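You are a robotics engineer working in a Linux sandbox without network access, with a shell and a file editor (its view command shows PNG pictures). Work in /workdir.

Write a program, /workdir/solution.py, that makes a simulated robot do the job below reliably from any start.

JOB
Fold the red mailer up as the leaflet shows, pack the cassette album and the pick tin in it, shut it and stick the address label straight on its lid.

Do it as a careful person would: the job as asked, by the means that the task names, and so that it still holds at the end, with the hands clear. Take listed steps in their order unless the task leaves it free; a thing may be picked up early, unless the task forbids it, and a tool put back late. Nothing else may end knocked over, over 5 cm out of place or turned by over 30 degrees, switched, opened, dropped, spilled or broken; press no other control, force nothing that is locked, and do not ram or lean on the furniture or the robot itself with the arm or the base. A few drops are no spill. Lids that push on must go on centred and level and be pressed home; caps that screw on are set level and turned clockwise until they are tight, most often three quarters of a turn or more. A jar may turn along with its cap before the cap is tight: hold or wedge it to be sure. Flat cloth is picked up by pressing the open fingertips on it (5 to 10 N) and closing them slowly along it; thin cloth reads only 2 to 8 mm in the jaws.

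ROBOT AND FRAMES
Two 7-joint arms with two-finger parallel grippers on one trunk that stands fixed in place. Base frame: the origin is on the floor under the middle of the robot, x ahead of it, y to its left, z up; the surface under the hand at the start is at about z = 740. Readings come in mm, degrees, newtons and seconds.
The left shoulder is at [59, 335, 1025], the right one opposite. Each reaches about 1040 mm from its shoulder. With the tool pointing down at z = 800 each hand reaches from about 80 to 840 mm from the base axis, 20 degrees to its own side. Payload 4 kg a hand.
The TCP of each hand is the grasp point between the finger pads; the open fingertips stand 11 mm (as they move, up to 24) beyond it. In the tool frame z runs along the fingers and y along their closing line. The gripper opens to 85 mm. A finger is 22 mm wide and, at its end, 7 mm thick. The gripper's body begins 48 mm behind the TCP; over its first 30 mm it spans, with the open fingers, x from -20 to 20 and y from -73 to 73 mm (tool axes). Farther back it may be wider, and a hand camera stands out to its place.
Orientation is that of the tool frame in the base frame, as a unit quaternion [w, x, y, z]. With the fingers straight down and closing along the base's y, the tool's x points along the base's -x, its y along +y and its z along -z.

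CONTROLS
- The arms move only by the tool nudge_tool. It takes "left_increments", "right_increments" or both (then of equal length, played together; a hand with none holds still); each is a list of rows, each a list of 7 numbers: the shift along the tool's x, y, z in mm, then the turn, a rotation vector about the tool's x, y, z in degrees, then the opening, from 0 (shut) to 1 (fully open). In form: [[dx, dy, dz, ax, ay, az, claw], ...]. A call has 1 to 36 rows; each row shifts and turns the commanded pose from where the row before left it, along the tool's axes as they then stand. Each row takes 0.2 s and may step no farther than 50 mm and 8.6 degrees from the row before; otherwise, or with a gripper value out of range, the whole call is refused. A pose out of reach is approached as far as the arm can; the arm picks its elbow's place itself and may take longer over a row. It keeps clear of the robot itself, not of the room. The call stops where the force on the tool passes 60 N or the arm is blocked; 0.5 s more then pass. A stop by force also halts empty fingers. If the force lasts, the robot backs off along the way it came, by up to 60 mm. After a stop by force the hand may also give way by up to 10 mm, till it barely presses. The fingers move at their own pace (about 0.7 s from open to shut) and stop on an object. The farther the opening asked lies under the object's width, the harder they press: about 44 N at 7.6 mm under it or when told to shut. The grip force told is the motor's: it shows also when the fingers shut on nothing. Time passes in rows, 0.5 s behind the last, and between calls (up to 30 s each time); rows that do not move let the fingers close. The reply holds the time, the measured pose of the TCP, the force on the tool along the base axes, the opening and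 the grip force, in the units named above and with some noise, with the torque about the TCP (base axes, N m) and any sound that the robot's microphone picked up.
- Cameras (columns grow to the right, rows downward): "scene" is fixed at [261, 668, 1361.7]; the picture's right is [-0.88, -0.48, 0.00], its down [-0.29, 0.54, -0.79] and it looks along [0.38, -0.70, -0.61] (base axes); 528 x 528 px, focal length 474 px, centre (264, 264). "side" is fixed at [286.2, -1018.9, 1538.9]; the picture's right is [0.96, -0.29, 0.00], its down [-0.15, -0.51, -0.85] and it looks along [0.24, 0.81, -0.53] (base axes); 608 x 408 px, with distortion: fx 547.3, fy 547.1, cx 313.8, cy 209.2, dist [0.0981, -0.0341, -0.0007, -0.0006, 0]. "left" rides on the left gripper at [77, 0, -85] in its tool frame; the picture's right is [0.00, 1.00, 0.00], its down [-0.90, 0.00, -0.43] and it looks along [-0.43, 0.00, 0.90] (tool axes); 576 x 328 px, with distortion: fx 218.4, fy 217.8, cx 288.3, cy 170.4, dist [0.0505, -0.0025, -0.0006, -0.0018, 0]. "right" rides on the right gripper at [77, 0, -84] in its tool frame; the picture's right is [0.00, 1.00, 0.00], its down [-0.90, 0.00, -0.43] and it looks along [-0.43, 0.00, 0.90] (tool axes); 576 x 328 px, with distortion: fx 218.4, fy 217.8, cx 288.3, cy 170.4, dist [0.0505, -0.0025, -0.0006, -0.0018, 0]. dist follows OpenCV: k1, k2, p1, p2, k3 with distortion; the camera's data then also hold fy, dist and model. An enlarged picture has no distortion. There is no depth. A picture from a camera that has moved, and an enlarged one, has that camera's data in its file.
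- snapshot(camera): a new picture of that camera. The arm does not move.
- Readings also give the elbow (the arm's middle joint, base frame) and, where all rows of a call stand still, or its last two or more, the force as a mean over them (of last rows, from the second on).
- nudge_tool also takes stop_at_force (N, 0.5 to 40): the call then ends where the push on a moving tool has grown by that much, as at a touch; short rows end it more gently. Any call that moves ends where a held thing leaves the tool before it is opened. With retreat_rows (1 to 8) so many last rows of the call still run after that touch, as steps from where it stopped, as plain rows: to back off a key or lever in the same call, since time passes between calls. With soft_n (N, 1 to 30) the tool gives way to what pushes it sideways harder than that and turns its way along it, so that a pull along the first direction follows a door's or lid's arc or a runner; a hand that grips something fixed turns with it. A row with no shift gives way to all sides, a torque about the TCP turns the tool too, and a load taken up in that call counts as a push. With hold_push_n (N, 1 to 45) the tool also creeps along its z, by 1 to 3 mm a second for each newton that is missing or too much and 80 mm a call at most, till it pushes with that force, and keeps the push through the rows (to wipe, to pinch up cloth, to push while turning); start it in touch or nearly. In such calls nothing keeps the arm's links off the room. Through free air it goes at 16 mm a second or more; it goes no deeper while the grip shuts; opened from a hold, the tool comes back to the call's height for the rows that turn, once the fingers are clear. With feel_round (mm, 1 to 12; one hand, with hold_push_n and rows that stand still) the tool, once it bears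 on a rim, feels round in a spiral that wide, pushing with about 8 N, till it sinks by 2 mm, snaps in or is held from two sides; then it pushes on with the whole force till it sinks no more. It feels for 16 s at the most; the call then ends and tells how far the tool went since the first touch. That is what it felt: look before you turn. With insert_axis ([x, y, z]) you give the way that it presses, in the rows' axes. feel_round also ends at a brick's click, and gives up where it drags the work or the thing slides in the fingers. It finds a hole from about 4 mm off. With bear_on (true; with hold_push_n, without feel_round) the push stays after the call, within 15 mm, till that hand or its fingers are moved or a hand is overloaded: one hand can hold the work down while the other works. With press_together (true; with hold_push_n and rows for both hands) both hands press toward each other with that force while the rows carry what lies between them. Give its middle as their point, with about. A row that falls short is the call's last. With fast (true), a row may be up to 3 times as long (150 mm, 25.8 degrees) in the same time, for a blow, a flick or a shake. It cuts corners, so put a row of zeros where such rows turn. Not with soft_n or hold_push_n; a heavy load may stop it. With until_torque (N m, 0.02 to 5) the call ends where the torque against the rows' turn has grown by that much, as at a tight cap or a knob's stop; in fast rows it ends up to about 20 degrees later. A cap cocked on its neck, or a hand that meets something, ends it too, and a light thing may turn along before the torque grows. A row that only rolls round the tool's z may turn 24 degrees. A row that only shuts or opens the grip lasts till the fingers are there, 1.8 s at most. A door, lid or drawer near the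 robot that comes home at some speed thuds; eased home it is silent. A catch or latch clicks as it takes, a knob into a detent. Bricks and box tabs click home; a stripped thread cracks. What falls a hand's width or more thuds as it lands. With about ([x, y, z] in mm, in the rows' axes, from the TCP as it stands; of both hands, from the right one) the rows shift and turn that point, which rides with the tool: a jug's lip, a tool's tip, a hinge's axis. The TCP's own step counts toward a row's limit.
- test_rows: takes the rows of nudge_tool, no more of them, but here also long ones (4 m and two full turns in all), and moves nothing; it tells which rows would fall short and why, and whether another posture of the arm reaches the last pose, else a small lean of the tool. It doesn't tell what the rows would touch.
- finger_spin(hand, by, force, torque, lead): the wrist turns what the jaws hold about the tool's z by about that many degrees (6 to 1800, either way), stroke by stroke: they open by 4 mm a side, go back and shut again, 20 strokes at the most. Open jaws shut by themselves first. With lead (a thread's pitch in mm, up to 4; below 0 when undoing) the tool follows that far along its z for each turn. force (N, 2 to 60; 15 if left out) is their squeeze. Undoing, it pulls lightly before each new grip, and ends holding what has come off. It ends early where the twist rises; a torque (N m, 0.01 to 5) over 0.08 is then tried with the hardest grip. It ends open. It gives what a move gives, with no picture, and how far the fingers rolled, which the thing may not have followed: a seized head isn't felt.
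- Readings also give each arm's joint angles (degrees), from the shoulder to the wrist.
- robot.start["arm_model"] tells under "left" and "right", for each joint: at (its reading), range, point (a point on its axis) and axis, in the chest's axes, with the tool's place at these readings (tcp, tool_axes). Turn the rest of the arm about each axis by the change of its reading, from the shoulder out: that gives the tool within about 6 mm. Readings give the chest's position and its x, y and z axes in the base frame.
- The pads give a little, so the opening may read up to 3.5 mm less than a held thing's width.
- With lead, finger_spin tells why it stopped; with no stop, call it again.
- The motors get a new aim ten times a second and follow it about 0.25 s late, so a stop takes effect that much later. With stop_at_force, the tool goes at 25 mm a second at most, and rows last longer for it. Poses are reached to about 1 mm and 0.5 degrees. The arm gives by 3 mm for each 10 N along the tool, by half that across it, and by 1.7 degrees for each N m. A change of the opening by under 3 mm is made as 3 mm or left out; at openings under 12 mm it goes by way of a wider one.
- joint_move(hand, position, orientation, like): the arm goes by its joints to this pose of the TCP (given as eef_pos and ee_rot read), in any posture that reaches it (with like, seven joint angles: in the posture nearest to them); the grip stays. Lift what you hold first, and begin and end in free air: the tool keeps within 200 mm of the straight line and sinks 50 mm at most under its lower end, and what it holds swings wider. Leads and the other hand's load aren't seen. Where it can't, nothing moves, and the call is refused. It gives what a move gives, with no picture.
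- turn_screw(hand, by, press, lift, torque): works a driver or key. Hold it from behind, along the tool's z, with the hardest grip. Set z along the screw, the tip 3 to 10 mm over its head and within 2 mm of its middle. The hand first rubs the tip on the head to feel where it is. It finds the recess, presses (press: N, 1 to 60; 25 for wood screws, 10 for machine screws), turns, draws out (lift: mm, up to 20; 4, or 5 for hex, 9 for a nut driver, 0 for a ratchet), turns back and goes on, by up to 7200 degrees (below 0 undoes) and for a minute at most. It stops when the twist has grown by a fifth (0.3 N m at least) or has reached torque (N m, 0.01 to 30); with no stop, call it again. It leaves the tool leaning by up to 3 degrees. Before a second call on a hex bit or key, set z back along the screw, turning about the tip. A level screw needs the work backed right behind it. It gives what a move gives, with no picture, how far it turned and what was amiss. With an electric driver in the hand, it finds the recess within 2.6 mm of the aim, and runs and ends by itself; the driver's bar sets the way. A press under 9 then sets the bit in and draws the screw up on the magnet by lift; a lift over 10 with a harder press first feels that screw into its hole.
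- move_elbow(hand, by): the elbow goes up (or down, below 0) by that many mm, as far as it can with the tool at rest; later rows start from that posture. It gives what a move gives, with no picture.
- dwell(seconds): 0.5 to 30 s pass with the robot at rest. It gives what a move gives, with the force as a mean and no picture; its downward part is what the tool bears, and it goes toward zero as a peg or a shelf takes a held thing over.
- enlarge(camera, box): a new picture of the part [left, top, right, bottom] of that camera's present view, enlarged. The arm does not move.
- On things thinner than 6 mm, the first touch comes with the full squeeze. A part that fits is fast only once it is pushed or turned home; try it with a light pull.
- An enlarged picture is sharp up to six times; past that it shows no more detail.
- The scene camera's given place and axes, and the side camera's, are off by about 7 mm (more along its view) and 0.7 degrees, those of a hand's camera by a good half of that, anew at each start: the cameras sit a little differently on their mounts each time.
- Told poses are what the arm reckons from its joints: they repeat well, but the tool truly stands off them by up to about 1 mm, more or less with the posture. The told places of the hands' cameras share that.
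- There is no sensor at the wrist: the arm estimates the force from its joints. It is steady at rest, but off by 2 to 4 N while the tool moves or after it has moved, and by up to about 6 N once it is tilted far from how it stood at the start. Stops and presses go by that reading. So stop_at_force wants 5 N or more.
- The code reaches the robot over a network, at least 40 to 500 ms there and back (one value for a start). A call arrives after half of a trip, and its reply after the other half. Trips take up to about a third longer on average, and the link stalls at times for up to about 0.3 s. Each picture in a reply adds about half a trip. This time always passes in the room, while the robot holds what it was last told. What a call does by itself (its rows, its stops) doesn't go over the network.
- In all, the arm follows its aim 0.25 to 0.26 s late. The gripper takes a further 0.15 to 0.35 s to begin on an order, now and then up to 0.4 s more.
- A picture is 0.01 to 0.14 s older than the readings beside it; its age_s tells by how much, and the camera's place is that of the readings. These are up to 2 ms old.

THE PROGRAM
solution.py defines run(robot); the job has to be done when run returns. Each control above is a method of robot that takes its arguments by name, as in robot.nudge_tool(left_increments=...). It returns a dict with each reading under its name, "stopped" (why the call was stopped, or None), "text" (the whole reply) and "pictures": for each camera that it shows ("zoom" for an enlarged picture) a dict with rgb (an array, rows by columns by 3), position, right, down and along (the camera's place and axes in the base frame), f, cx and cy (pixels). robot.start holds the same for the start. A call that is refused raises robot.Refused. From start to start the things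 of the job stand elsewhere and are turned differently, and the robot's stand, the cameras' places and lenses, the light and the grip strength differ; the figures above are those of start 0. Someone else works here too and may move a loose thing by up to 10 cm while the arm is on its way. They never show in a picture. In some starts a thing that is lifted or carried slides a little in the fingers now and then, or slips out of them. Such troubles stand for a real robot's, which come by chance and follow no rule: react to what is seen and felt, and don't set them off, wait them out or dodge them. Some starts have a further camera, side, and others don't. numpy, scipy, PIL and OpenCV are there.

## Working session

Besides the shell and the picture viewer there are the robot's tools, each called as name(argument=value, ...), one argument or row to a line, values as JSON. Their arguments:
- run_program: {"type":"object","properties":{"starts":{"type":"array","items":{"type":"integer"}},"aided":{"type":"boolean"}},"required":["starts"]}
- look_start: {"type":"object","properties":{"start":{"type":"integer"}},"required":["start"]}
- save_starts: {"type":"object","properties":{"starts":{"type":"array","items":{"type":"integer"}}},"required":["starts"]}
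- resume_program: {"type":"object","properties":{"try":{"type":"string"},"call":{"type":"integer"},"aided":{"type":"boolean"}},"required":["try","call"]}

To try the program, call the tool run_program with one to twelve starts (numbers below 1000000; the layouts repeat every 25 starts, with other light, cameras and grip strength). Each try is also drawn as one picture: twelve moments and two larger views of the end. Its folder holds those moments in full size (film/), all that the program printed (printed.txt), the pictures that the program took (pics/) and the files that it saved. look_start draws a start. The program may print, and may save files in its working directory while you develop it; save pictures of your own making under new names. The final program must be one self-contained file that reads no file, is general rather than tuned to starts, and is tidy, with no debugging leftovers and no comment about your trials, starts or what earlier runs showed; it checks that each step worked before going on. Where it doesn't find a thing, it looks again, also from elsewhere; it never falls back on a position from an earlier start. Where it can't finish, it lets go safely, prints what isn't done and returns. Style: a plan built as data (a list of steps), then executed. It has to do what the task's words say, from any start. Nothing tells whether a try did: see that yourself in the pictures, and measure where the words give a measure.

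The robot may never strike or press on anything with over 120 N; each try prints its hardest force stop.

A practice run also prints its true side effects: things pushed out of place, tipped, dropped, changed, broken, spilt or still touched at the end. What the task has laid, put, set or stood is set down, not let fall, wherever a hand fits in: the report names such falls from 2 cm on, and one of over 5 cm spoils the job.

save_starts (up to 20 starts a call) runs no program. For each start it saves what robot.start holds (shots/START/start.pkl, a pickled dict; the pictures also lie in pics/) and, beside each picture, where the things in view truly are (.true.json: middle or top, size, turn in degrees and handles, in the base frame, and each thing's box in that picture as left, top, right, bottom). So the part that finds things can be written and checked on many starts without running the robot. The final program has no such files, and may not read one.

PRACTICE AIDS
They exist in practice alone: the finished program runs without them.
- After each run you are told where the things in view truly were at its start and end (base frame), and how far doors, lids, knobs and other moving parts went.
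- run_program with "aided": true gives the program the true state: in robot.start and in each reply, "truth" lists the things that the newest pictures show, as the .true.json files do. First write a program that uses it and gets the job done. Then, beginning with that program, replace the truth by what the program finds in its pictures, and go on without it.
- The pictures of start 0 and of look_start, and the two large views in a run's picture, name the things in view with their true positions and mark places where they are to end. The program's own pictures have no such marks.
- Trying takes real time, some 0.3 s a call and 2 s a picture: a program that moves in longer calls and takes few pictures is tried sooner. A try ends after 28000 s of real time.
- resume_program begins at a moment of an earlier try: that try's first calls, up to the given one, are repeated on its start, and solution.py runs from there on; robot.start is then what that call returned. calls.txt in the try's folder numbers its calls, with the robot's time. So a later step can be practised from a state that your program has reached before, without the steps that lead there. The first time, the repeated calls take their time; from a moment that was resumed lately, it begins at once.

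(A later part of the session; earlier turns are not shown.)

```bash
cd /workdir; cat src/b_see.py
```

```text
from a_base import *


# ---------------------------------------------------------------------------------------------
# Shapes of the things
# ---------------------------------------------------------------------------------------------

def mirrored(half):
    return half + [(u, -v) for u, v in half[::-1]]


def mailer_panels():
    """Name: parent, a point on the crease, its axis and the outline, all in the flat blank."""
    panels = {
        'floor': (None, None, None, mirrored([(-54, 88), (54, 88)])),
        'front': ('floor', (-54, 0), Y, mirrored([(-54, 85), (-104, 85), (-104, 10.5), (-96.5, 7.5)])),
        'back': ('floor', (54, 0), -Y, mirrored([(54, 85), (105, 85)])),
        'lid': ('back', (105, 0), -Y, mirrored([(105, 76), (209, 76)])),
        'flap': ('lid', (209, 0), -Y, mirrored([(209, 72), (235, 71.5), (247, 65), (253, 52)])),
    }
    sides = (
        ('front ear', 'front', 85, [(-56, 85), (-56, 129.5), (-60.5, 133.5), (-86, 133.5), (-100, 109), (-102, 85)]),
        ('back ear', 'back', 85, [(57, 85), (57, 129.5), (61.5, 133.5), (86.5, 133.5), (100.5, 109), (102.5, 85)]),
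        ('wing', 'lid', 77, [(106, 76), (113, 89), (122, 99), (133, 107.5), (152, 118), (187.5, 118), (202.5, 76)]),
        ('outer', 'floor', 88.5, [(-55, 88), (-55, 139), (55, 139), (55, 88)]),
        ('ridge', '{} outer', 139.5, [(-50.5, 139), (-50.5, 146), (50.5, 146), (50.5, 139)]),
        ('inner', '{} ridge', 146, [(-50.5, 146), (-47.5, 193.5), (47.5, 193.5), (50.5, 146)]),
    )
    for side, s in SIDE.items():
        for name, parent, crease, outline in sides:
            panels[f'{side} {name}'] = (parent.format(side), (0, s * crease), s * X, [(u, s * v) for u, v in outline])
    return panels


PANELS = mailer_panels()


def fold(angles):
    """Where each panel of the flat blank has gone, with the creases at these angles."""
    frames = {}
    for name, (parent, point, axis, _) in PANELS.items():
        frames[name] = frames[parent] * hinge(vec(*point, 1.5), axis, angles.get(name, 0)) if parent else Frame()
    return frames


def rectangle(length, width, corner=0.0):
    arc = np.radians([0, 30, 60, 90] if corner else [0])
    quarter = [(length / 2 - corner + corner * np.cos(a), width / 2 - corner + corner * np.sin(a)) for a in arc]
    return mirrored(quarter + [(-u, v) for u, v in quarter[::-1]])


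def dotted(outline, spacing=4.0):
    corners = np.array(outline, float)
    points = []
    for a, b in zip(corners, np.roll(corners, -1, 0)):
        n = max(1, int(round(np.linalg.norm(b - a) / spacing)))
        points += [a + (b - a) * k / n for k in range(n)]
    return np.column_stack([points, np.zeros(len(points))])


def place(state):
    return on_table(state['x'], state['y'], state['yaw'])


class Shape:
    """Flat faces of one colour.  A state (a dict of numbers) says where they are."""

    def __init__(self, colour, outlines, frames, thickness=0.0):
        self.colour, self.frames, self.thickness = colour, frames, thickness
        self.loops = [dotted(outline) for outline in outlines]
        self.starts = np.cumsum([0] + [len(loop) for loop in self.loops])
        self.next = np.concatenate([np.roll(np.arange(a, b), -1) for a, b in zip(self.starts, self.starts[1:])])

    def faces(self, state):
        """Points round the faces, and the faces' normals there."""
        frames = self.frames(state)
        return (np.vstack([f(loop) for f, loop in zip(frames, self.loops)]),
                np.repeat([f.axes[:, 2] for f in frames], np.diff(self.starts), 0))

    def pixels(self, faces, view, fix=None):
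        points, normals = faces
        facing = np.sign(np.sum((view.frame.origin - points) * normals, 1, keepdims=True))
        return view.project(points + normals * facing * self.thickness / 2, fix)

    def draw(self, pixels, size, scale=1.0):
        mask = np.zeros(size, np.uint8)
        for loop in np.split(pixels, self.starts[1:-1]):
            loop = loop[np.isfinite(loop[:, 0])]
            if len(loop) > 2:
                cv2.fillPoly(mask, [np.round(((loop + 0.5) * scale - 0.5) * 8).astype(np.int32)], 1, shift=3)
        return mask


def slab(colour, outline, frame, thickness=0.0):
    return Shape(colour, [outline], lambda state: [place(state) * Frame(state.get('z', 0) * Z) * frame], thickness)


MAILER = Shape('red', [panel[3] for panel in PANELS.values()],
               lambda state: [place(state) * f * Frame(1.5 * Z) for f in fold(state).values()], 3.0)
CASSETTE_STANDING = slab('yellow', rectangle(69, 109), Frame(34.5 * Z, rot(Y, -90)), 17.0)
CASSETTE_LYING = slab('yellow', rectangle(69, 109), Frame(17 * Z))
TIN = slab('teal', rectangle(53, 83, 9), Frame(20 * Z))
LABEL = slab('white', rectangle(60, 90), Frame(75.5 * Z))


# ---------------------------------------------------------------------------------------------
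# Pictures
# ---------------------------------------------------------------------------------------------

class Camera:
    """What is learnt of a camera: how it really sits (shift and turn) and the table's colour in it."""

    def __init__(self, on_hand):
        self.fix = np.zeros(6)
        self.doubt = np.repeat([4.0, 0.5] if on_hand else [8.0, 0.8], 3)
        self.table = None


class View:
    """One picture, free of distortion, and which of its pixels the robot may hide."""

    COARSE = 0.5

    def __init__(self, camera, picture, balls):
        self.camera = camera
        self.focal = vec(picture['f'], picture.get('fy', picture['f']))
        self.centre = vec(picture['cx'], picture['cy']) - 0.5
        axes = np.column_stack([picture[key] for key in ('right', 'down', 'along')])
        self.frame = Frame(picture['position'], Rotation.from_matrix(axes).as_matrix())
        rgb = np.ascontiguousarray(picture['rgb'][..., :3], np.float32)
        self.size = rgb.shape[:2]
        inside = np.ones(self.size, np.float32)
        if 'dist' in picture:
            matrix = np.array([[self.focal[0], 0, self.centre[0]], [0, self.focal[1], self.centre[1]], [0, 0, 1]])
            rgb, inside = (cv2.undistort(image, matrix, np.array(picture['dist'], float)) for image in (rgb, inside))
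        self.rgb = cv2.GaussianBlur(rgb, (0, 0), 0.6) + 3
        self.inside = cv2.erode(inside, np.ones((5, 5)), borderValue=0) > 0.99
        self.hidden = self.covered(balls)
        if camera.table is None:
            camera.table = self.table_colour()
        self.rgb /= camera.table
        self.redness, self.blueness = (np.log(self.rgb[..., k] / self.rgb[..., 1]) for k in (0, 2))
        self.table = (np.hypot(self.redness, self.blueness) < 0.09) & (self.rgb[..., 1] > 0.4)
        self.trusted = self.inside & (self.table | ~self.hidden)
        self.paints = {}

    def project(self, points, fix=None):
        fix = self.camera.fix if fix is None else fix
        seen = (self.frame.local(points) - fix[:3]) @ turned(fix[3:])
        depth = np.where(seen[..., 2:] > 12, seen[..., 2:], np.nan)
        return seen[..., :2] / depth * self.focal + self.centre

    def sample(self, image, pixels):
        pixels = np.nan_to_num(pixels, nan=-9).astype(np.float32)
        flat = pixels.reshape(len(pixels), -1, 2)
        values = cv2.remap(image.astype(np.float32), flat[..., 0], flat[..., 1], cv2.INTER_LINEAR)
        return values.reshape(pixels.shape[:-1] + image.shape[2:])

    def covered(self, balls):
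        rows, columns = np.mgrid[1.5:self.size[0]:4, 1.5:self.size[1]:4]
        rays = np.dstack([(np.dstack([columns, rows]) - self.centre) / self.focal, np.ones_like(rows)])
        centres = self.frame.local(balls[:, :3])
        distance = np.linalg.norm(centres, axis=1)
        radius = balls[:, 3] + 0.015 * distance
        along = rays / np.linalg.norm(rays, axis=2, keepdims=True) @ centres.T
        hit = (along > 0) & (distance ** 2 - along ** 2 < radius ** 2) & (distance > 1.3 * radius)
        return cv2.resize(hit.any(2).astype(np.float32), self.size[::-1]) > 0.1

    def table_colour(self):
        grid = np.dstack([*np.mgrid[560:880:10, -450:450:10], np.full((32, 90), TABLE)])
        pixels = self.project(grid)
        colours = self.sample(self.rgb, pixels)[self.sample(self.inside & ~self.hidden, pixels) > 0.9]
        plain = colours[colours.max(1) < 1.6 * colours.min(1)]
        if len(plain) < 100:
            raise Failed('the table is not in view')
        return np.median(plain[plain[:, 1] >= np.median(plain[:, 1])], 0)

    def paint(self, colour):
        """The pixels of a colour, a picture that fades evenly at its border, and a coarse map of votes."""
        if colour not in self.paints:
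            red, green, blue = self.rgb.transpose(2, 0, 1)
            if colour == 'red':
                mask, level = (self.redness > 0.42) & (self.blueness > -0.25) & (red - green > 0.06), red - green
            elif colour == 'teal':
                mask, level = (self.redness < -0.4) & (self.blueness < 0.3) & (green - red > 0.1), green - red
            elif colour == 'yellow':
                mask, level = (self.blueness < -0.33) & (np.abs(self.redness - 0.1) < 0.2) & (green - blue > 0.1), green - blue
            else:
                mask, level = (self.blueness > 0.06) & (np.abs(self.redness) < 0.15) & (blue > 0.95), blue
            if colour != 'red':
                mask = hulls(mask)
            votes = np.where(mask & self.inside, 1.0, -1.0 * self.trusted).astype(np.float32)
            self.paints[colour] = mask, level, cv2.resize(votes, None, fx=self.COARSE, fy=self.COARSE,
                                                          interpolation=cv2.INTER_AREA)
        return self.paints[colour]


def hulls(mask):
    """Fills out the blobs of a mask over the print on them."""
    mask = cv2.morphologyEx(mask.astype(np.uint8), cv2.MORPH_OPEN, np.ones((2, 2), np.uint8))
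    mask = cv2.morphologyEx(mask, cv2.MORPH_CLOSE, np.ones((5, 5), np.uint8))
    for contour in cv2.findContours(mask, cv2.RETR_EXTERNAL, cv2.CHAIN_APPROX_SIMPLE)[0]:
        cv2.fillConvexPoly(mask, cv2.convexHull(contour), 1)
    return mask > 0


# ---------------------------------------------------------------------------------------------
# Fitting shapes to pictures
# ---------------------------------------------------------------------------------------------

def agreement(shape, state, views):
    """Coarse pixels of the shape's colour inside its outline, less those of other colours."""
    faces, total = shape.faces(state), 0.0
    for view in views:
        votes = view.paint(shape.colour)[2]
        total += float(np.sum(votes * shape.draw(shape.pixels(faces, view), votes.shape, view.COARSE)))
    return total


def climb(shape, state, views, doubts, sizes=(1.0, 0.5, 0.25)):
    """Changes one number after the other, within about its doubt, while the agreement grows."""
    start, state = state, dict(state)

    def merit(trial):
        return agreement(shape, trial, views) - 6 * sum(((trial[k] - start[k]) / d) ** 2 for k, d in doubts.items())

    best = merit(state)
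    for size in sizes:
        for _ in range(4):
            before = best
            for key, doubt in doubts.items():
                for step in (size * doubt, -size * doubt):
                    trial = {**state, key: state[key] + step}
                    score = merit(trial)
                    if score > best:
                        best, state = score, trial
                        break
            if best == before:
                break
    return state


def border(shape, faces, view, reach):
    """Compares a shape's outline with a picture.

    Returns the outline's points that should be seen, their outward directions, and how many
    pixels farther out the colour really ends (nan where it does not within reach).
    """
    pixels = shape.pixels(faces, view)
    drawn = shape.draw(pixels, view.size)
    along = pixels[shape.next] - pixels
    with np.errstate(invalid='ignore', divide='ignore'):
        normal = along[:, ::-1] * [1, -1] / np.linalg.norm(along, axis=1, keepdims=True)
    middle = pixels + along / 2
    beside = view.sample(drawn, middle[:, None] + normal[:, None] * vec(-3.5, -2, 2, 3.5)[:, None])
    balance = beside[:, :2].mean(1) - beside[:, 2:].mean(1)
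    normal *= np.sign(balance)[:, None]
    index = np.flatnonzero((np.abs(balance) > 0.9) & (view.sample(view.trusted, middle + 3 * normal) > 0.9))
    if not len(index):
        return index, np.zeros((0, 2)), np.zeros(0)
    offsets = np.arange(-reach - 3, reach + 4)
    line = middle[index, None] + normal[index, None] * offsets[:, None]
    mask, level, _ = view.paint(shape.colour)
    painted, trusted = view.sample(mask, line) > 0.5, view.sample(view.trusted, line) > 0.5
    ends = painted[:, 1:-5] & painted[:, 2:-4] & ~painted[:, 3:-3] & ~painted[:, 4:-2] & trusted[:, 5:-1]
    nearest = np.argmin(np.where(ends, np.abs(offsets[2:-4] + 0.5), 1e9), 1)
    rows = np.arange(len(index))
    profile = view.sample(level, line)[rows[:, None], nearest[:, None] + np.arange(6)]
    high, low = profile[:, :3].max(1, keepdims=True), profile[:, 3:].min(1, keepdims=True)
    share = np.clip((profile - low) / np.maximum(high - low, 1e-3), 0, 1)
    falling = np.maximum.accumulate(share[:, ::-1], 1)[:, ::-1]
    miss = offsets[nearest] - 0.5 + falling.sum(1)
    return index, normal[index], np.where(ends[rows, nearest], miss, np.nan)


class Fit(namedtuple('Fit', 'state spread match count')):
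    """A state, how unsure its numbers are, the share of the outline that fits, and its length."""


def refine(shape, state, views, doubts, expected=None, calibrate=False, reaches=(10, 8, 6, 4, 3, 3)):
    """Lays a shape's outline on the border of its colour; may also find how the cameras really sit."""
    state, expected, keys = dict(state), expected or state, list(doubts)
    cameras = list({id(view.camera): view.camera for view in views}.values()) if calibrate else []
    prior = np.concatenate([[doubts[k] for k in keys]] + [camera.doubt for camera in cameras]) ** -2.0
    for reach in reaches:
        faces = shape.faces(state)
        nudged = [shape.faces({**state, key: state[key] + 0.1}) for key in keys]
        away = np.concatenate([[state[k] - expected[k] for k in keys]] + [camera.fix for camera in cameras])
        normal, pull, misses = np.diag(prior), -prior * away, []
        for view in views:
            index, outward, miss = border(shape, faces, view, reach)
            misses.append(miss)
            moved = [shape.pixels(f, view) for f in nudged]
            base = shape.pixels(faces, view)
            for camera in cameras:
                moved += [shape.pixels(faces, view, camera.fix + 0.1 * e) if camera is view.camera else base
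                          for e in np.eye(6)]
            change = (np.array(moved) - base) / 0.1
            slope = np.nan_to_num(np.sum((change[:, index] + change[:, shape.next[index]]) / 2 * outward, 2).T)
            miss = np.nan_to_num(miss, nan=1e3)
            weight = 0.25 * np.maximum(0, 1 - (miss / (reach + 0.5)) ** 2) ** 2 / (1 + (miss / (reach / 3)) ** 2)
            normal = normal + slope.T @ (slope * weight[:, None])
            pull = pull + slope.T @ (weight * miss)
        step = np.linalg.solve(normal, pull)
        for key, change in zip(keys, step):
            state[key] += change
        for camera, change in zip(cameras, step[len(keys):].reshape(-1, 6)):
            camera.fix = camera.fix + change
    misses = np.nan_to_num(np.concatenate(misses), nan=9)
    spread = dict(zip(keys, np.sqrt(np.diag(np.linalg.inv(normal)))))
    return Fit(state, spread, float(np.mean(np.abs(misses) < 2)) if len(misses) else 0.0, len(misses))


def track(shape, expected, views, doubts):
    """Finds a shape near where it is expected."""
    return refine(shape, climb(shape, expected, views, doubts), views, doubts, expected)


def search(shape, known, views, turns, doubts):
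    """Finds a shape anywhere on the table."""
    xs, ys = np.mgrid[400:1000:5, -650:650:5].astype(float)
    points = shape.faces({**known, 'x': 0, 'y': 0, 'yaw': 0})[0]
    middle, size = points.mean(0), np.ptp(points, axis=0)
    grid = np.dstack([xs, ys, np.full_like(xs, middle[2])])
    votes = 0
    for view in views:
        pixels = view.project(grid)
        mask = view.paint(shape.colour)[0]
        votes = votes + view.sample(np.where(mask, 1.0, -1.0 * view.trusted), pixels)
    votes = cv2.GaussianBlur(np.maximum(votes, 0), (0, 0), max(1.5, size[:2].min() / 20))
    wide = {'x': size.max() / 10, 'y': size.max() / 10, 'yaw': 10}
    fits = []
    for _ in range(6):
        peak = np.unravel_index(np.argmax(votes), votes.shape)
        if fits and votes[peak] < 0.02:
            break
        guesses = [{**known, **dict(zip('xy', grid[peak] - rot(Z, yaw) @ middle)), 'yaw': yaw} for yaw in turns]
        for guess in sorted(guesses, key=lambda guess: -agreement(shape, guess, views))[:2]:
            fits.append(refine(shape, climb(shape, guess, views, wide), views, {**wide, **doubts}))
        votes[np.hypot(xs - xs[peak], ys - ys[peak]) < size.max() * 0.6] = 0
    return max(fits, key=lambda fit: fit.match ** 2 * fit.count)


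def table_edge(views):
    """The x of the table's near edge, as a line over y: its slope and its x at y = 0."""
    xs, ys = np.mgrid[400:640:1, -400:400:8].astype(float)
    found = []
    for view in views:
        pixels = view.project(np.dstack([xs, ys, np.full_like(xs, TABLE)]))
        table = view.sample(view.table, pixels) > 0.5
        free = view.sample(view.trusted & ~view.paint('red')[0], pixels) > 0.9
        level = view.sample(view.rgb[..., 2], pixels)
        for j in range(xs.shape[1]):
            runs = np.convolve(table[:, j], np.ones(25), 'valid') == 25
            i = int(np.argmax(runs))
            if runs[i] and i > 12 and free[i - 12:i + 12, j].all() and level[i - 8, j] < 0.8 * level[i + 6, j]:
                profile = level[i - 8:i + 7, j]
                share = np.clip((profile - profile[:6].min()) / (profile[-1] - profile[:6].min()), 0, 1)
                found.append((ys[0, j], xs[i + 6, 0] + 0.5 - share.sum()))
    if len(found) < 20:
        raise Failed("the table's edge is not in view")
    y, x = np.array(found).T
    line = vec(0, np.median(x))
    for limit in (12, 5, 2.5):
        near = np.abs(x - np.polyval(line, y)) < limit
        line = np.polyfit(y[near], x[near], 1)
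    return line
```

```bash
cd /workdir; cat lib.py; cat ex.py | head -250
```

```text
import numpy as np, json, time, re
from scipy.spatial.transform import Rotation as Rot
np.set_printoptions(precision=1,suppress=True,linewidth=150)
def unit(v):
    v=np.asarray(v,float);return v/np.linalg.norm(v)
def quat(R):
    x,y,z,w=Rot.from_matrix(R).as_quat(); return [float(w),float(x),float(y),float(z)]
def mat(q): return Rot.from_quat([q[1],q[2],q[3],q[0]]).as_matrix()
def rot(axis,deg): return Rot.from_rotvec(unit(axis)*np.radians(deg)).as_matrix()
def aim(z,x):
    z=unit(z);x=unit(np.asarray(x,float)-z*np.dot(x,z));return np.column_stack([x,np.cross(z,x),z])
X,Y,Z=np.eye(3)
DOWN=aim(-Z,-X)
def tiplen(gap):
    return 11+np.sqrt(57.5**2-(gap/2-5.6)**2)-44.0
class Rig:
    def __init__(s,robot):
        s.robot=robot;s.T={};s.said={};s.cmd={};s.g={};s.note(robot.start);s.sync()
        for h in('left','right'): s.g[h]=min(1,s.r[h+'_finger_gap']/85)
    def note(s,r):
        if 'left_eef_pos' in r: s.r=r
        s.fresh=[]
        for t in r.get('truth',[]) or []: s.T[t['name']]=t;s.fresh.append(t['name'])
        return r
    def pose(s,h): return np.array(s.r[h+'_eef_pos']),mat(s.r[h+'_ee_rot'])
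    def sync(s,*hs):
        for h in hs or('left','right'): s.cmd[h]=s.pose(h)
    def say(s,tag=''):
        r=s.r
        print(f"[{r['time_s']}] {tag} stop={r['stopped']}")
        for h in('left','right'):
            p,R=s.pose(h)
            if h in s.said and np.abs(s.said[h]-p).max()<.35 and 'still' not in tag: continue
            s.said[h]=p
            print('   ',h[0],p,'err',p-s.cmd[h][0],'ang %.1f'%np.degrees(Rot.from_matrix(R.T@s.cmd[h][1]).magnitude()),'F',np.array(r[h+'_ft_force']),'gap',r[h+'_finger_gap'],'q',np.array(r[h+'_joint angles']).round().astype(int))
        extra=[l for l in r['text'].split('\n') if not l.startswith(('left_','right_','chest','time_s','left joints','right joints'))]
        if extra: print('    TEXT',extra)
    def angles(s,tag=''):
        sh=lambda n:''.join(w[0] for w in n.replace('red mailer ','').split()).upper()
        m=s.T['red mailer']
        print('    ',tag,m['centre'],m['yaw']+90,m['tilt'],' '.join(f"{k}={v}" for k,v in sorted((sh(n),s.T[n]['now']) for n in s.fresh if 'now' in s.T[n])))
    def jump(s,h,p,R,like=None):
        kw={} if like is None else {'like':list(like)}
        s.note(s.robot.joint_move(hand=h,position=[float(v) for v in p],orientation=quat(R),**kw))
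        s.cmd[h]=(np.array(p,float),R)
    def steps(s,cur,goals,mm,deg):
        """poses of all rows from cur through the goals, the hands in step"""
        out=[]
        for goal in goals:
            rv={h:Rot.from_matrix(cur[h][1].T@goal[h][1]).as_rotvec() for h in goal}
            k=max(1,*(int(np.ceil(max(np.linalg.norm(goal[h][0]-cur[h][0])/mm,np.degrees(np.linalg.norm(rv[h]))/deg)-1e-6)) for h in goal))
            for t in np.arange(1,k+1)/k:
                out.append({h:(cur[h][0]+(goal[h][0]-cur[h][0])*t,cur[h][1]@Rot.from_rotvec(rv[h]*t).as_matrix(),cur[h][2]+(goal[h][2]-cur[h][2])*t) for h in goal})
            cur=goal
        return out
    def move(s,left=None,right=None,mm=30,deg=7,**kw):
        paths={'left':left or [],'right':right or []}
        now=lambda:{h:(*s.cmd[h],s.g[h]) for h in paths}
        goal=now();goals=[]
        for i in range(max(map(len,paths.values()))):
            goal=dict(goal)
            for h,w in paths.items():
                if i<len(w):
                    p,R,g=(list(w[i])+[None]*3)[:3];p0,R0,g0=goal[h]
                    goal[h]=(p0 if p is None else np.asarray(p,float),R0 if R is None else R,g0 if g is None else g/85)
            goals.append(goal)
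        todo=s.steps(now(),goals,mm,deg);hs=[h for h in paths if paths[h]]
        for _ in range(20):
            part=todo[:36];rows={}
            for h in hs:
                ps=[now()[h]]+[t[h] for t in part]
                rows[h+'_increments']=[[*map(float,a[1].T@(b[0]-a[0])),*map(float,np.degrees(Rot.from_matrix(a[1].T@b[1]).as_rotvec())),float(b[2])] for a,b in zip(ps,ps[1:])]
            r=s.note(s.robot.nudge_tool(**rows,**kw))
            if r['stopped']:
                n=int(re.search(r'row (\d+)',r['stopped']).group(1)) if 'row' in r['stopped'] else 1
                s.sync()
                for h in hs: s.g[h]=part[n-1][h][2]
                if 'left the tool' not in r['stopped']: print('STOP',r['stopped']);return r
                hs=list(paths);todo=s.steps(now(),todo[n-1:n],min(mm,8),deg)+todo[n:]
            else:
                for h in paths: s.cmd[h]=part[-1][h][:2];s.g[h]=part[-1][h][2]
                if 'hold_push_n' in kw: s.sync(*hs)
                todo=todo[36:]
                if not todo: break
        return r
    def zoom(s,cam,P,half=200):
        p=s.robot.start['pictures'][cam] if cam in s.robot.start.get('pictures',{}) else CAMS[cam]
        d=np.asarray(P,float)-p['position'];z=d@p['along']
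        u=p['cx']+p['f']*(d@p['right'])/z;v=p['cy']+p['f']*(d@p['down'])/z;w=p['f']*half/z
        H,W=(528,528) if cam=='scene' else (408,608)
        return s.note(s.robot.enlarge(camera=cam,box=[int(max(0,u-w)),int(max(0,v-w)),int(min(W,u+w)),int(min(H,v+w))]))
CAMS={}
def at(tip,R,gap=0,side=0):
    """TCP pose that puts the fingertip at tip"""
    return (np.asarray(tip,float)-R[:,2]*tiplen(gap)-R[:,1]*side*gap/2,R,gap)
import pickle
def cams(start):
    d=pickle.load(open(f'/workdir/shots/{start}/start.pkl','rb'));CAMS.update(d['pictures'])
def lean(az,tilt,roll=0):
    """tool pointing toward azimuth az, tilted from straight down; roll 0: camera on top"""
    d=rot(Z,az)@X
    z=-Z*np.cos(np.radians(tilt))+d*np.sin(np.radians(tilt))
    x=Z*np.sin(np.radians(tilt))+d*np.cos(np.radians(tilt))
    return aim(z,x)@rot(Z,roll)
def frame(g):
    m=g.T['red mailer'];c=np.array([*m['centre'][:2],740.]);yaw=m['yaw']+90
    return c,rot(Z,yaw)
SIDE={'left':1,'right':-1}
def hand(h,out=0,fwd=0,cam=0):
    """cam: 0 toward robot, 90 inward, 180 away"""
    s=SIDE[h]
    return rot(Y,-fwd)@rot(X,-s*out)@rot(Z,s*cam)@DOWN
TIP=np.array([[a*11,b*7,0] for a in(1,-1) for b in(1,-1)]+[[a*8,b*13,-6.5] for a in(1,-1) for b in(1,-1)],float)
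def touch(R,p,n):
    n=unit(n);return np.asarray(p,float)-n*max(TIP@R.T@n)
def cs(a): return np.cos(np.radians(a)),np.sin(np.radians(a))
class Job(Rig):
    def look(s):
        s.c,s.M=frame(s)
    def P(s,tip,R,gap=0,side=0):
        return at(s.c+s.M@np.asarray(tip,float),s.M@R,gap,side)
    def go(s,h,pts,R=None,**kw):
        return s.move(**{h:[s.P(p,R) if R is not None else s.P(*p) for p in pts]},**kw)
    def hop(s,h,tip,R,like=None):
        s.jump(h,*s.P(tip,R)[:2],like=like)
    def tip(s,h):
        p,R=s.pose(h);return s.M.T@(p+R[:,2]*tiplen(s.r[h+'_finger_gap'])-s.c)
    def st(s,tag,h=None,only=None):
        sh=lambda n:''.join(w[0] for w in n.replace('red mailer ','').split()).upper()
        m=s.T['red mailer'];r=s.r
        a=' '.join(f"{k}={v:.0f}" for k,v in sorted((sh(n),s.T[n]['now']) for n in s.fresh if 'now' in s.T[n] and abs(s.T[n]['now'])>.5))
        t=''
        for k in ([h] if isinstance(h,str) else h or []):
            t+=f" {k[0]}{s.tip(k)} F{np.array(r[k+'_ft_force'])} e{np.linalg.norm(s.pose(k)[0]-s.cmd[k][0]):.0f}"
        snd=[l for l in r['text'].split('\n') if 'sound' in l.lower() or 'click' in l.lower() or 'short' in l.lower()]
        print(f"{r['time_s']:.0f} {tag} box{np.array(m['centre']).astype(int).tolist()} {m['yaw']+90:.0f} {m['tilt']} | {a} |{t}",r['stopped'] or '',snd or '')
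    def q(s,h): print('   q',h,np.array(s.r[h+'_joint angles']).round().astype(int).tolist())
import sys;sys.path[:0]=['/workdir','/workdir/tools']
from lib import *
import geo
EDGE=[-20]
def rocked(al,p,R=np.eye(3)):
    Q=rot(Y,-al);e=np.array([EDGE[0],0,0.]);return e+Q@(p-e),Q@R
def fork(al,th,lid,w,gap,out=0):
    R,t=geo.frames(dict(BW=th,L=lid,LLW=w))['LLW']
    return (*rocked(al,R@[170,92+out,1.5]+t,R@aim(-Y,X)),gap)
def face(name,uv,**ang):
    R,t=geo.frames(ang)[name];return R@[*uv,0]+t,R[:,2]
def poke(R,name,uv,**ang):
    p,n=face(name,uv,**ang);return (touch(R,p,n),R)
def pin(g,h,uv,R,depth=10):
    g.go(h,[touch(R,[*uv,15],-Z)],R);g.go(h,[touch(R,[*uv,3-depth],-Z)],R,mm=4)

import ik
def begin(g,h,path):
    """joint move to the first pose of a path, in a posture that suits the whole path"""
    ps=[g.P(*p) for p in path]
    sc,q,q1=ik.best(h,ps,np.array(g.r[h+'_joint angles']))
    g.jump(h,*ps[0][:2],like=[float(v) for v in q]);print('   posture',h,round(sc),q.round().astype(int).tolist(),np.array(g.r[h+'_joint angles']).round().astype(int).tolist())
def drag(g,to,yaw=0,u=5,v=40,depth=8):
    RL,RR=hand('left',32),hand('right',32);zp=touch(RL,[0,0,3],-Z)[2]
    g.look()
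    g.move(left=[g.P([u,v,15],RL)],right=[g.P([u,-v,15],RR)])
    g.move(left=[g.P([u,v,zp-depth],RL)],right=[g.P([u,-v,zp-depth],RR)],mm=4)
    g.c=np.array([*to,740.]);g.M=rot(Z,yaw)
    g.move(left=[g.P([u,v,zp-depth],RL)],right=[g.P([u,-v,zp-depth],RR)],mm=4,deg=1);g.st('drag')
    g.move(left=[g.P([u,v,15],RL)],right=[g.P([u,-v,15],RR)],mm=5);g.look()
ONE=np.array([[0,0,0],[0,7,0],[0,13,-6.5]],float)
def roll(h,o,ridge,u,out,gap=None,az=0,r=30):
    s=SIDE[h];n=h[0].upper()
    R=rot(Z,s*az)@hand(h,out)
    inward=-s*R[:,1]
    ang={n+'OW':o,n+'WT':ridge*.52,n+'IW':ridge*.48}
    pts=ONE*[1,-s,1]@R.T
    if o+ridge<90-out:
        p=face(n+'IW',(u,s*196),**ang)[0]+R[:,2]*20-inward*13
    else:
        p,nn=face(n+'IW',(u,s*(146+r)),**ang);p=p-nn*max(pts@nn)
    if gap is None:
        w,nw=face(n+'OW',(u,s*120),**ang);gap=(p-w)@nw/(inward@nw)
    return (p-inward*gap/2,R,gap)

def txt(g,h='right'): print('   ',g.r[h+'_finger_gap'],g.r[h+'_finger_force'],[l for l in g.r['text'].split('\n') if not l.startswith(('left','right','chest','time'))])
def clamp(g,h='left',du=0):
    s=SIDE[h];RS=hand(h,62,0,90);tp=np.array([54,s*72,3+11*np.sin(np.radians(62))])
    path=[(tp+[6,s*100,60],RS,60),(tp+[6,s*85,6],RS,60),(tp+[6,0,6],RS,60)]+[(tp+[du+(6-du)*a/60,0,5],RS,a) for a in(45,35,25,15,8,0,0,0)]+[(tp+[du,0,-7],RS,0)]
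    begin(g,h,path)
    g.go(h,path[:1]*3);g.go(h,path[1:3],mm=15);g.go(h,path[3:],mm=4);g.st('clamp',h);g.look()
def ears(g,h,fw=84,bw=90,top=162,hold=10):
    s=SIDE[h];n=h[0].upper();RE=hand(h,40)
    fe=lambda a:poke(RE,n+'FE',(-70,s*117),**{'FW':fw,n+'FE':a})
    be=lambda a:poke(RE,n+'BE',(70,s*117),**{'BW':bw,n+'BE':a})
    begin(g,h,[([-100,s*140,80],RE,0),fe(-30),fe(140),be(-30),be(140)])
    g.go(h,[([-100,s*125,30],RE,0)])
    g.go(h,[fe(a) for a in np.linspace(-30,top,17)],mm=10);g.st('ear',h)
    g.note(g.robot.dwell(seconds=hold))
    g.go(h,[fe(a) for a in range(130,49,-20)]+[([-30,s*165,30],RE),([95,s*165,30],RE)])
    g.go(h,[be(a) for a in np.linspace(-30,top,17)],mm=10);g.st('ear',h)
    g.note(g.robot.dwell(seconds=hold))
    g.go(h,[be(a) for a in range(130,49,-20)]+[([20,s*170,80],RE)]);g.st('off',h)
def nudge(g,h):
    s=SIDE[h];RR=hand(h,0,25)
    wall=lambda a:poke(RR,'FW',(-54-35,s*30),FW=a)
    g.go(h,[([-100,s*120,110],RR,0),([-100,s*40,90],RR),wall(55)])
    g.go(h,[wall(a) for a in(70,80,90,94)],mm=5)
    g.go(h,[wall(55),([-100,s*40,90],RR),([-80,s*180,110],hand(h,20),40)]);g.st('fw',h)

def front(g):
    RL=hand('left',35);RR=hand('right',0,25)
    def wall(a):
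        if a>=65: return poke(RR,'FW',(-54-35,-18),FW=a)
        return (face('FW',(-104,-18),FW=a)[0]+RR@[11,0,18],RR)
    path=[([-125,-18,90],RR),([-125,-18,-22],RR)]+[wall(a) for a in range(0,161,10)]
    begin(g,'right',path)
    pin(g,'left',(15,20),RL,14);g.look()
    g.go('right',path[1:2]);g.go('right',path[2:],mm=8);g.st('top',['left','right'])
    g.note(g.robot.dwell(seconds=25))
    g.go('right',[wall(a) for a in range(130,49,-20)]+[([-110,-40,90],RR)]);g.st('off')
    g.go('left',[[15,22,20],[15,90,120]],RL);g.look()
def back(g,top=38):
    EDGE[0]=484-g.c[0]
    def rock(a,u=-45,tilt=None,dz=0):
        R=hand('right',0,a+3 if tilt is None else tilt);return (rocked(a,np.array([u,0,3.]))[0]-11*R[:,0]+[0,0,dz],R)
    lead=lambda th,gap:fork(0,th,-8*min(1,th/45),np.interp(th,[45,140],[15,-8]),gap)
    p,R,_=fork(top,0,0,15,60,60)
    begin(g,'left',[(p+[0,0,40],R,60),fork(top,0,0,15,60)]+[lead(a,6) for a in range(45,156,10)])
    g.go('right',[rock(0,dz=80),rock(0,dz=5)])
    g.go('right',[rock(a) for a in np.linspace(0,top,6)],mm=3,deg=3);g.st('rock','right')
    g.go('left',[fork(top,0,0,15,60,60),fork(top,0,0,15,60)],mm=15)
    g.go('left',[fork(top,0,0,15,a) for a in(45,30,15,8,2,2,2)]);g.st('fork','left');txt(g,'left')
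    p,R=rock(top);g.go('right',[(p-R[:,2]*15,R),rock(top,2,top,12),rock(top,2,top,1)],mm=10)
    A=np.linspace(0,1,9)
    g.move(left=[g.P(*fork(top*(1-a),50*a,-8*a,15,6)) for a in A],right=[g.P(*rock(top*(1-a),2,top-8*a)) for a in A]+[g.P(*rock(0,2,top-8,-12))],mm=4,deg=4)
    g.st('pin',['left','right']);g.look()
    g.go('left',[lead(a,6) for a in range(55,111,5)],mm=15,deg=5)
    g.go('left',[lead(110,1)]*4);g.st('110',['left','right'])
    p,R=rock(0,2,top-8);RB=hand('right',20,-20)
    g.go('right',[(p+[0,0,4],R),(p+[-20,0,70],R),([-30,-190,110],hand('right',20,10)),([90,-190,110],RB),([90,-20,110],RB)])
    g.go('left',[lead(a,1) for a in range(115,141,5)],mm=15,deg=5);g.st('140','left')
    wall=lambda a:poke(RB,'BW',(54+38,-10),BW=a)
    g.go('right',[wall(100),wall(120)])
    g.move(right=[g.P(*wall(a)) for a in(132,140,150,160)],left=[g.P(*lead(a,gp)) for a,gp in((140,1),(146,6),(150,8),(153,8))],mm=4,deg=3);g.st('top',['left','right'])
    g.zoom('side',g.c+[0,0,40],170)
    g.note(g.robot.dwell(seconds=25))
    g.move(right=[g.P(*wall(a)) for a in(150,140,140,140,140)],left=[g.P(*lead(a,gp)) for a,gp in((150,8),(144,6),(144,1),(144,1),(144,1))],mm=4,deg=3)
    g.go('right',[wall(110),([90,-20,110],RB),([90,-200,110],RB)])
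    g.go('left',[lead(a,1) for a in range(135,89,-5)],mm=15,deg=5)
    g.go('left',[fork(0,88,-4,0,a) for a in(6,15,30,40)]+[fork(0,88,-4,0,40,70)]);g.st('off');g.look()
def unclamp(g,h='left'):
    s=SIDE[h];RS=hand(h,62,0,90);tp=np.array([54,s*72,3+11*np.sin(np.radians(62))])
    p,R=g.pose(h);g.move(**{h:[(p+[0,0,5],R,a) for a in(0,10,20,30,30)]})
    g.go(h,[(tp+[0,0,8],RS,30),(tp+[0,s*85,8],RS,30),(tp+[0,s*110,80],RS,30)],mm=15);g.st('unclamp',h)
def holdwall(g,h,u=-10,z=25):
    s=SIDE[h];R=hand(h)
    g.go(h,[([u,s*85.2,80],R,30)]*2+[([u,s*85.2,z],R,30)],mm=15)
    g.go(h,[([u,s*85.2,z],R,a) for a in(20,14,8,0,0,0)]+[([u,s*85.2,z-4],R,0)]);g.st('hold',h);txt(g,h)
def side(g,h,edge=484):
    s=SIDE[h];u=-10
    u0=edge-g.c[0]-20
    A=[roll(h,a,.92*a,u0+(u-u0)*np.clip((a-15)/40,0,1),38,40,15*(1-np.clip((a-15)/40,0,1))) for a in range(0,66,5)]
    B=[roll(h,o,rd,u,out,gp,r=34) for o,rd,out,gp in((72,70,38,44),(80,80,38,44),(87,90,38,44))]
    C=[roll(h,o,rd,u,out,gp,r=34) for o,rd,out,gp in((88,105,32,None),(88,120,24,None),(88,135,16,None),(89,150,9,None))]
    R=hand(h);W=lambda gap,z,o=90:([u,s*(o-max(gap,9.5)/2),z],R,gap)
    D=[W(30,20),W(33,12),W(33,6)]
    p,R0,gp=A[0]
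    pre=[(p+[-10,s*45,110],R0,gp),(p+[-10,s*45,-5],R0,gp),(p+[0,0,-5],R0,gp)]
    begin(g,h,pre+A+B+C+D)
    g.go(h,pre)
    g.go(h,A[:7],mm=8);g.st('30',h);g.go(h,A[7:],mm=8);g.st('65',h)
    g.go(h,B,mm=5,deg=3);g.st('B',h)
    g.go(h,C,mm=5,deg=3);g.st('C',h)
    g.go(h,D,mm=3,deg=3);g.st('D',h)
    g.go(h,[W(a,6) for a in(28,24,20,16,12,7,3,0,0,0)]);g.st('pinch',h);txt(g,h)
    g.go(h,[W(14,6),W(20,6),W(24,6,93),W(24,70,93)]+[([u,s*82,70],R,0)]*3);g.st('out',h)
    g.go(h,[([u,s*82,56],R,0),([u,s*82,40],R,0)],mm=3);g.st('press',h)
    g.go(h,[([u,s*82,100],R,0)]);g.st('done',h)
def W(tip,R,gap): return at(tip,R,gap)
def beginw(g,h,ps):
    sc,q,q1=ik.best(h,ps,np.array(g.r[h+'_joint angles']))
    g.jump(h,*ps[0][:2],like=[float(v) for v in q]);print('   posture',h,round(sc),q.round().astype(int).tolist())
def thing(g,n):
    t=g.T[n];print('   ',n,t['centre'],t['yaw'],t['tilt'],t['size']);return np.array(t['centre']),t['yaw']
def pack(g,name,w,zin,zg=3):
    h='left';c,yaw=thing(g,name)
    yaw=(yaw+180)%180   # long axis toward +y
    R0=rot(Z,yaw-180)@DOWN; R1=g.M@rot(Z,-90)@DOWN
    p=W([*c[:2],740+zg],R0,w)[0]
    q=g.P([0,0,zin+zg],rot(Z,-90)@DOWN,w)[0]
    hi=lambda p,z:np.array([*p[:2],z])
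    beginw(g,h,[(hi(p,900),R0),(p,R0),(hi(q,840),R1),(q,R1)])
    g.move(left=[(hi(p,900),R0,85)]*2+[(p+[0,0,30],R0,85)]);g.move(left=[(p,R0,85)],mm=8)
    g.move(left=[(p,R0,a) for a in(w+6,w,w-4,w-8,w-8,w-8)]);txt(g,h)
    via=g.P([-20,200,80],rot(Z,-90)@DOWN,w)[0]
    g.move(left=[(p+[0,0,10],R0),(hi(p,via[2]),R0),(via,R1),(hi(q,via[2]),R1)],mm=15);thing(g,name);g.st('over',h)
    g.move(left=[(q+[0,0,10],R1)],mm=8);g.move(left=[(q,R1)],mm=3);thing(g,name);g.st('in',h)
    g.move(left=[(q,R1,w+a) for a in(0,5,5,5)]+[(q+[0,0,50],R1),(q+[-10,0,130],R1)],mm=12);thing(g,name);g.st('out',h)
def lidpose(a,p,R=np.eye(3),bw=85,name='L',**k):
    Q,t=geo.frames(dict(BW=bw,L=a,**k))[name];return Q@np.asarray(p,float)+t,Q@R
def tophold(g,h,a0=-15,v=0,a1=0):
    s=SIDE[h]
    Rl=aim(-X,s*Y)   # in the flat blank: pointing along -u, camera outward
    P=lambda a,u,gap:(*lidpose(a,[u,v,1.5],Rl),gap)
    R=hand(h,0,0,-90)
    p=lidpose(a0,[195,v,1.5])[0]
    path=[([p[0]+10,v+s*100,250],R,85),([p[0]+10,v,230],R,85),(p+[10,0,12],R,85),P(a1,195,70),P(a1,195,0)]
    begin(g,h,path)
    g.go(h,path[1:4],mm=15);g.go(h,[P(a1,195,a) for a in(55,40,25,12,0,0,0)]);g.st('tophold',h);txt(g,h)
def wing(g,h,top=165,hold=5):
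    s=SIDE[h];n=h[0].upper()+'LW'
    R=hand(h,55,15)
    def w(a):
        Q,t=geo.frames({'BW':85,'L':0,n:a})[n]
        return (touch(R,Q@[165,s*107,0]+t,Q[:,2]),R,0)
    path=[([90,s*200,160],R,0)]+[w(a) for a in np.linspace(-30,top,16)]
    begin(g,h,path)
    g.go(h,path[:1]*3+path[1:],mm=10);g.note(g.robot.snapshot(camera=h));g.st('wing',h)
    g.note(g.robot.dwell(seconds=hold))
    g.go(h,[w(a) for a in range(140,49,-20)]+[([10,s*200,160],R)]);g.note(g.robot.snapshot(camera=h));g.st('off',h)
def topoff(g,h):
    p,R=g.pose(h);s=SIDE[h]
    g.move(**{h:[(p,R,a) for a in(10,25,40)]+[(p+[0,0,90],R,40),(p+[-30,s*220,90],R,40)]})
LU=58.5  # lid plane when upright
def lidhold(g,h):
    s=SIDE[h];R=hand(h,68,0,90)
    path=[([85,s*200,190],R,85),([85,s*150,135],R,85),([85,s*56,100],R,85),([LU+15,s*56,100],R,40),([LU,s*56,100],R,12)]
    begin(g,h,path+[([10,s*120,110],R,45)])
    g.go(h,path[:1]*3+path[1:3],mm=15);g.go(h,path[3:]+[([LU,s*56,100],R,0)]*4,mm=5);g.st('lidhold',h);txt(g,h)
def wingpath(h,gap=44):
    s=SIDE[h];R=hand(h,68,0,90);out=[]
    for a in np.linspace(-25,130,14):
        c,n=cs(a);r=30
        p=np.array([LU-r*n+1.5*c,s*(77+r*c+1.5*n),103])
        off=np.interp(a,[60,100],[9,0])   # contact passes from the finger's back to its pad edge
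        out.append((p+[off+gap/2,s*4*n,0],R,gap))
    return out,R
def wing2(g,h,hold=3,start=True):
    s=SIDE[h];path,R=wingpath(h)
    pre=[(path[0][0]+[0,s*90,80],R,44),(path[0][0]+[0,s*40,16],R,44)]
    if start: begin(g,h,pre+path);g.go(h,pre[:1]*3)
    g.go(h,pre[1:]+path,mm=8);g.note(g.robot.snapshot(camera=h));g.st('wing',h)
    g.go(h,[([LU+4-a/2,s*48,100],R,a) for a in(32,24,16,8)]+[([LU-1.5,s*48,100],R,0)]*3,mm=5);g.note(g.robot.snapshot(camera=h));g.st('flat',h);txt(g,h)
def lidoff(g,h,gap=44):
    s=SIDE[h];R=hand(h,68,0,90)
    g.go(h,[([LU+4-a/2,s*48,100],R,a) for a in(12,24,36,gap)]+[([LU+4-gap/2,s*140,135],R,gap)],mm=8)
def flap(g,h,top=165,hold=5):
    s=SIDE[h];R=hand(h,35,15)
    def w(a):
        Q,t=geo.frames({'BW':90,'TF':a})['TF']
        return (touch(R,Q@[209+33,s*10,0]+t+[LU-54,0,0],Q[:,2]),R,0)
    path=[([110,s*140,200],R,0)]+[w(a) for a in np.linspace(-30,top,16)]
    g.go(h,[([20,s*170,170],R,0)]+path[:2]);g.go(h,path[2:],mm=10);g.note(g.robot.snapshot(camera=h));g.st('flap',h)
    g.note(g.robot.dwell(seconds=hold))
    g.go(h,[w(a) for a in range(140,49,-20)]+[([0,s*150,220],R)]);g.note(g.robot.snapshot(camera=h));g.st('off',h)
def lidgrip(h,a,gap,out=0):
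    s=SIDE[h];Q=rot(Y,a);e=np.array([LU,0,52.5]);R=hand(h,68,0,90)
    return (e+Q@(np.array([0,s*32,96.])-R[:,2]*out),Q@R,gap)
def lidhold(g,h):
    path=[lidgrip(h,33,70,130),lidgrip(h,33,70)]+[lidgrip(h,a,gp) for a,gp in((30,50),(22,30),(12,16),(0,8))]
    begin(g,h,path+[([10,SIDE[h]*120,110],hand(h,68,0,90),45)])
    g.go(h,path[:1]*3+path[1:2],mm=15);g.go(h,path[2:]+[lidgrip(h,0,0)]*4,mm=6,deg=4);g.st('lidhold',h);txt(g,h)
def ridge(g,h,u=-15,depth=10):
    s=SIDE[h];R=hand(h,15,0,90)
    p=np.array([u,s*92,54-1.5])
    begin(g,h,[(p+[0,s*60,100],R,0),(p,R,0)])
    g.go(h,[(p+[0,s*60,100],R,0)]*2+[(p+[0,0,15],R,0)]);g.go(h,[(p-[0,0,depth],R,0)],mm=4);g.st('ridge',h)
def flap2(g,h,hold=15,gap=44,v=5):
    s=SIDE[h];R=hand(h,25,0,90);path=[];zf=156.5
    for a in np.linspace(-25,130,14):
        c,n=cs(a);r=33
        off=np.interp(a,[60,100],[9,0])
        path.append(([LU-r*n+1.5*c+off+gap/2,s*v,zf+r*c+1.5*n+4.6*n],R,gap))
    g.go(h,[([LU+60,s*150,200],R,gap),(np.array(path[0][0])+[0,s*20,30],R,gap)]+path[:1]);g.go(h,path[1:],mm=8);g.st('flap',h)
    g.go(h,[([LU+4-a/2,s*v,124],R,a) for a in(32,24,16,8)]+[([LU-1.5,s*v,124],R,0)]*3,mm=5);g.note(g.robot.snapshot(camera=h));g.st('flat',h);txt(g,h)
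    g.note(g.robot.dwell(seconds=hold))
    g.go(h,[([LU+4-a/2,s*v,124],R,a) for a in(12,24,36,gap)]+[([LU+4-gap/2,s*(v+30),190],R,gap),([LU+4-gap/2,s*150,200],R,gap)],mm=8);g.note(g.robot.snapshot(camera=h));g.st('off',h)
def wing3(g,h,top=155,hold=5,start=True):
    s=SIDE[h];R=hand(h,68,0,90)@rot(Z,0);n=h[0].upper()+'LW'
    R=rot(Z,s*20)@R
    def w(a):
        Q,t=geo.frames({'BW':90,n:a})[n]
        return (touch(R,Q@[158,s*107,0]+t+[LU-54,0,0],Q[:,2]),R,0)
    path=[(w(-30)[0]+[0,s*90,70],R,0)]+[w(a) for a in np.linspace(-30,top,16)]
    if start: begin(g,h,path+[([LU,s*48,100],hand(h,68,0,90),0)])
    g.go(h,path[:1]*4+path[1:],mm=10);g.note(g.robot.snapshot(camera=h));g.st('wing',h)
    g.note(g.robot.dwell(seconds=hold))
    g.go(h,[w(a) for a in range(130,49,-20)]+[([25,s*125,115],R)]);g.st('off',h)
def wingflat(g,h):
```

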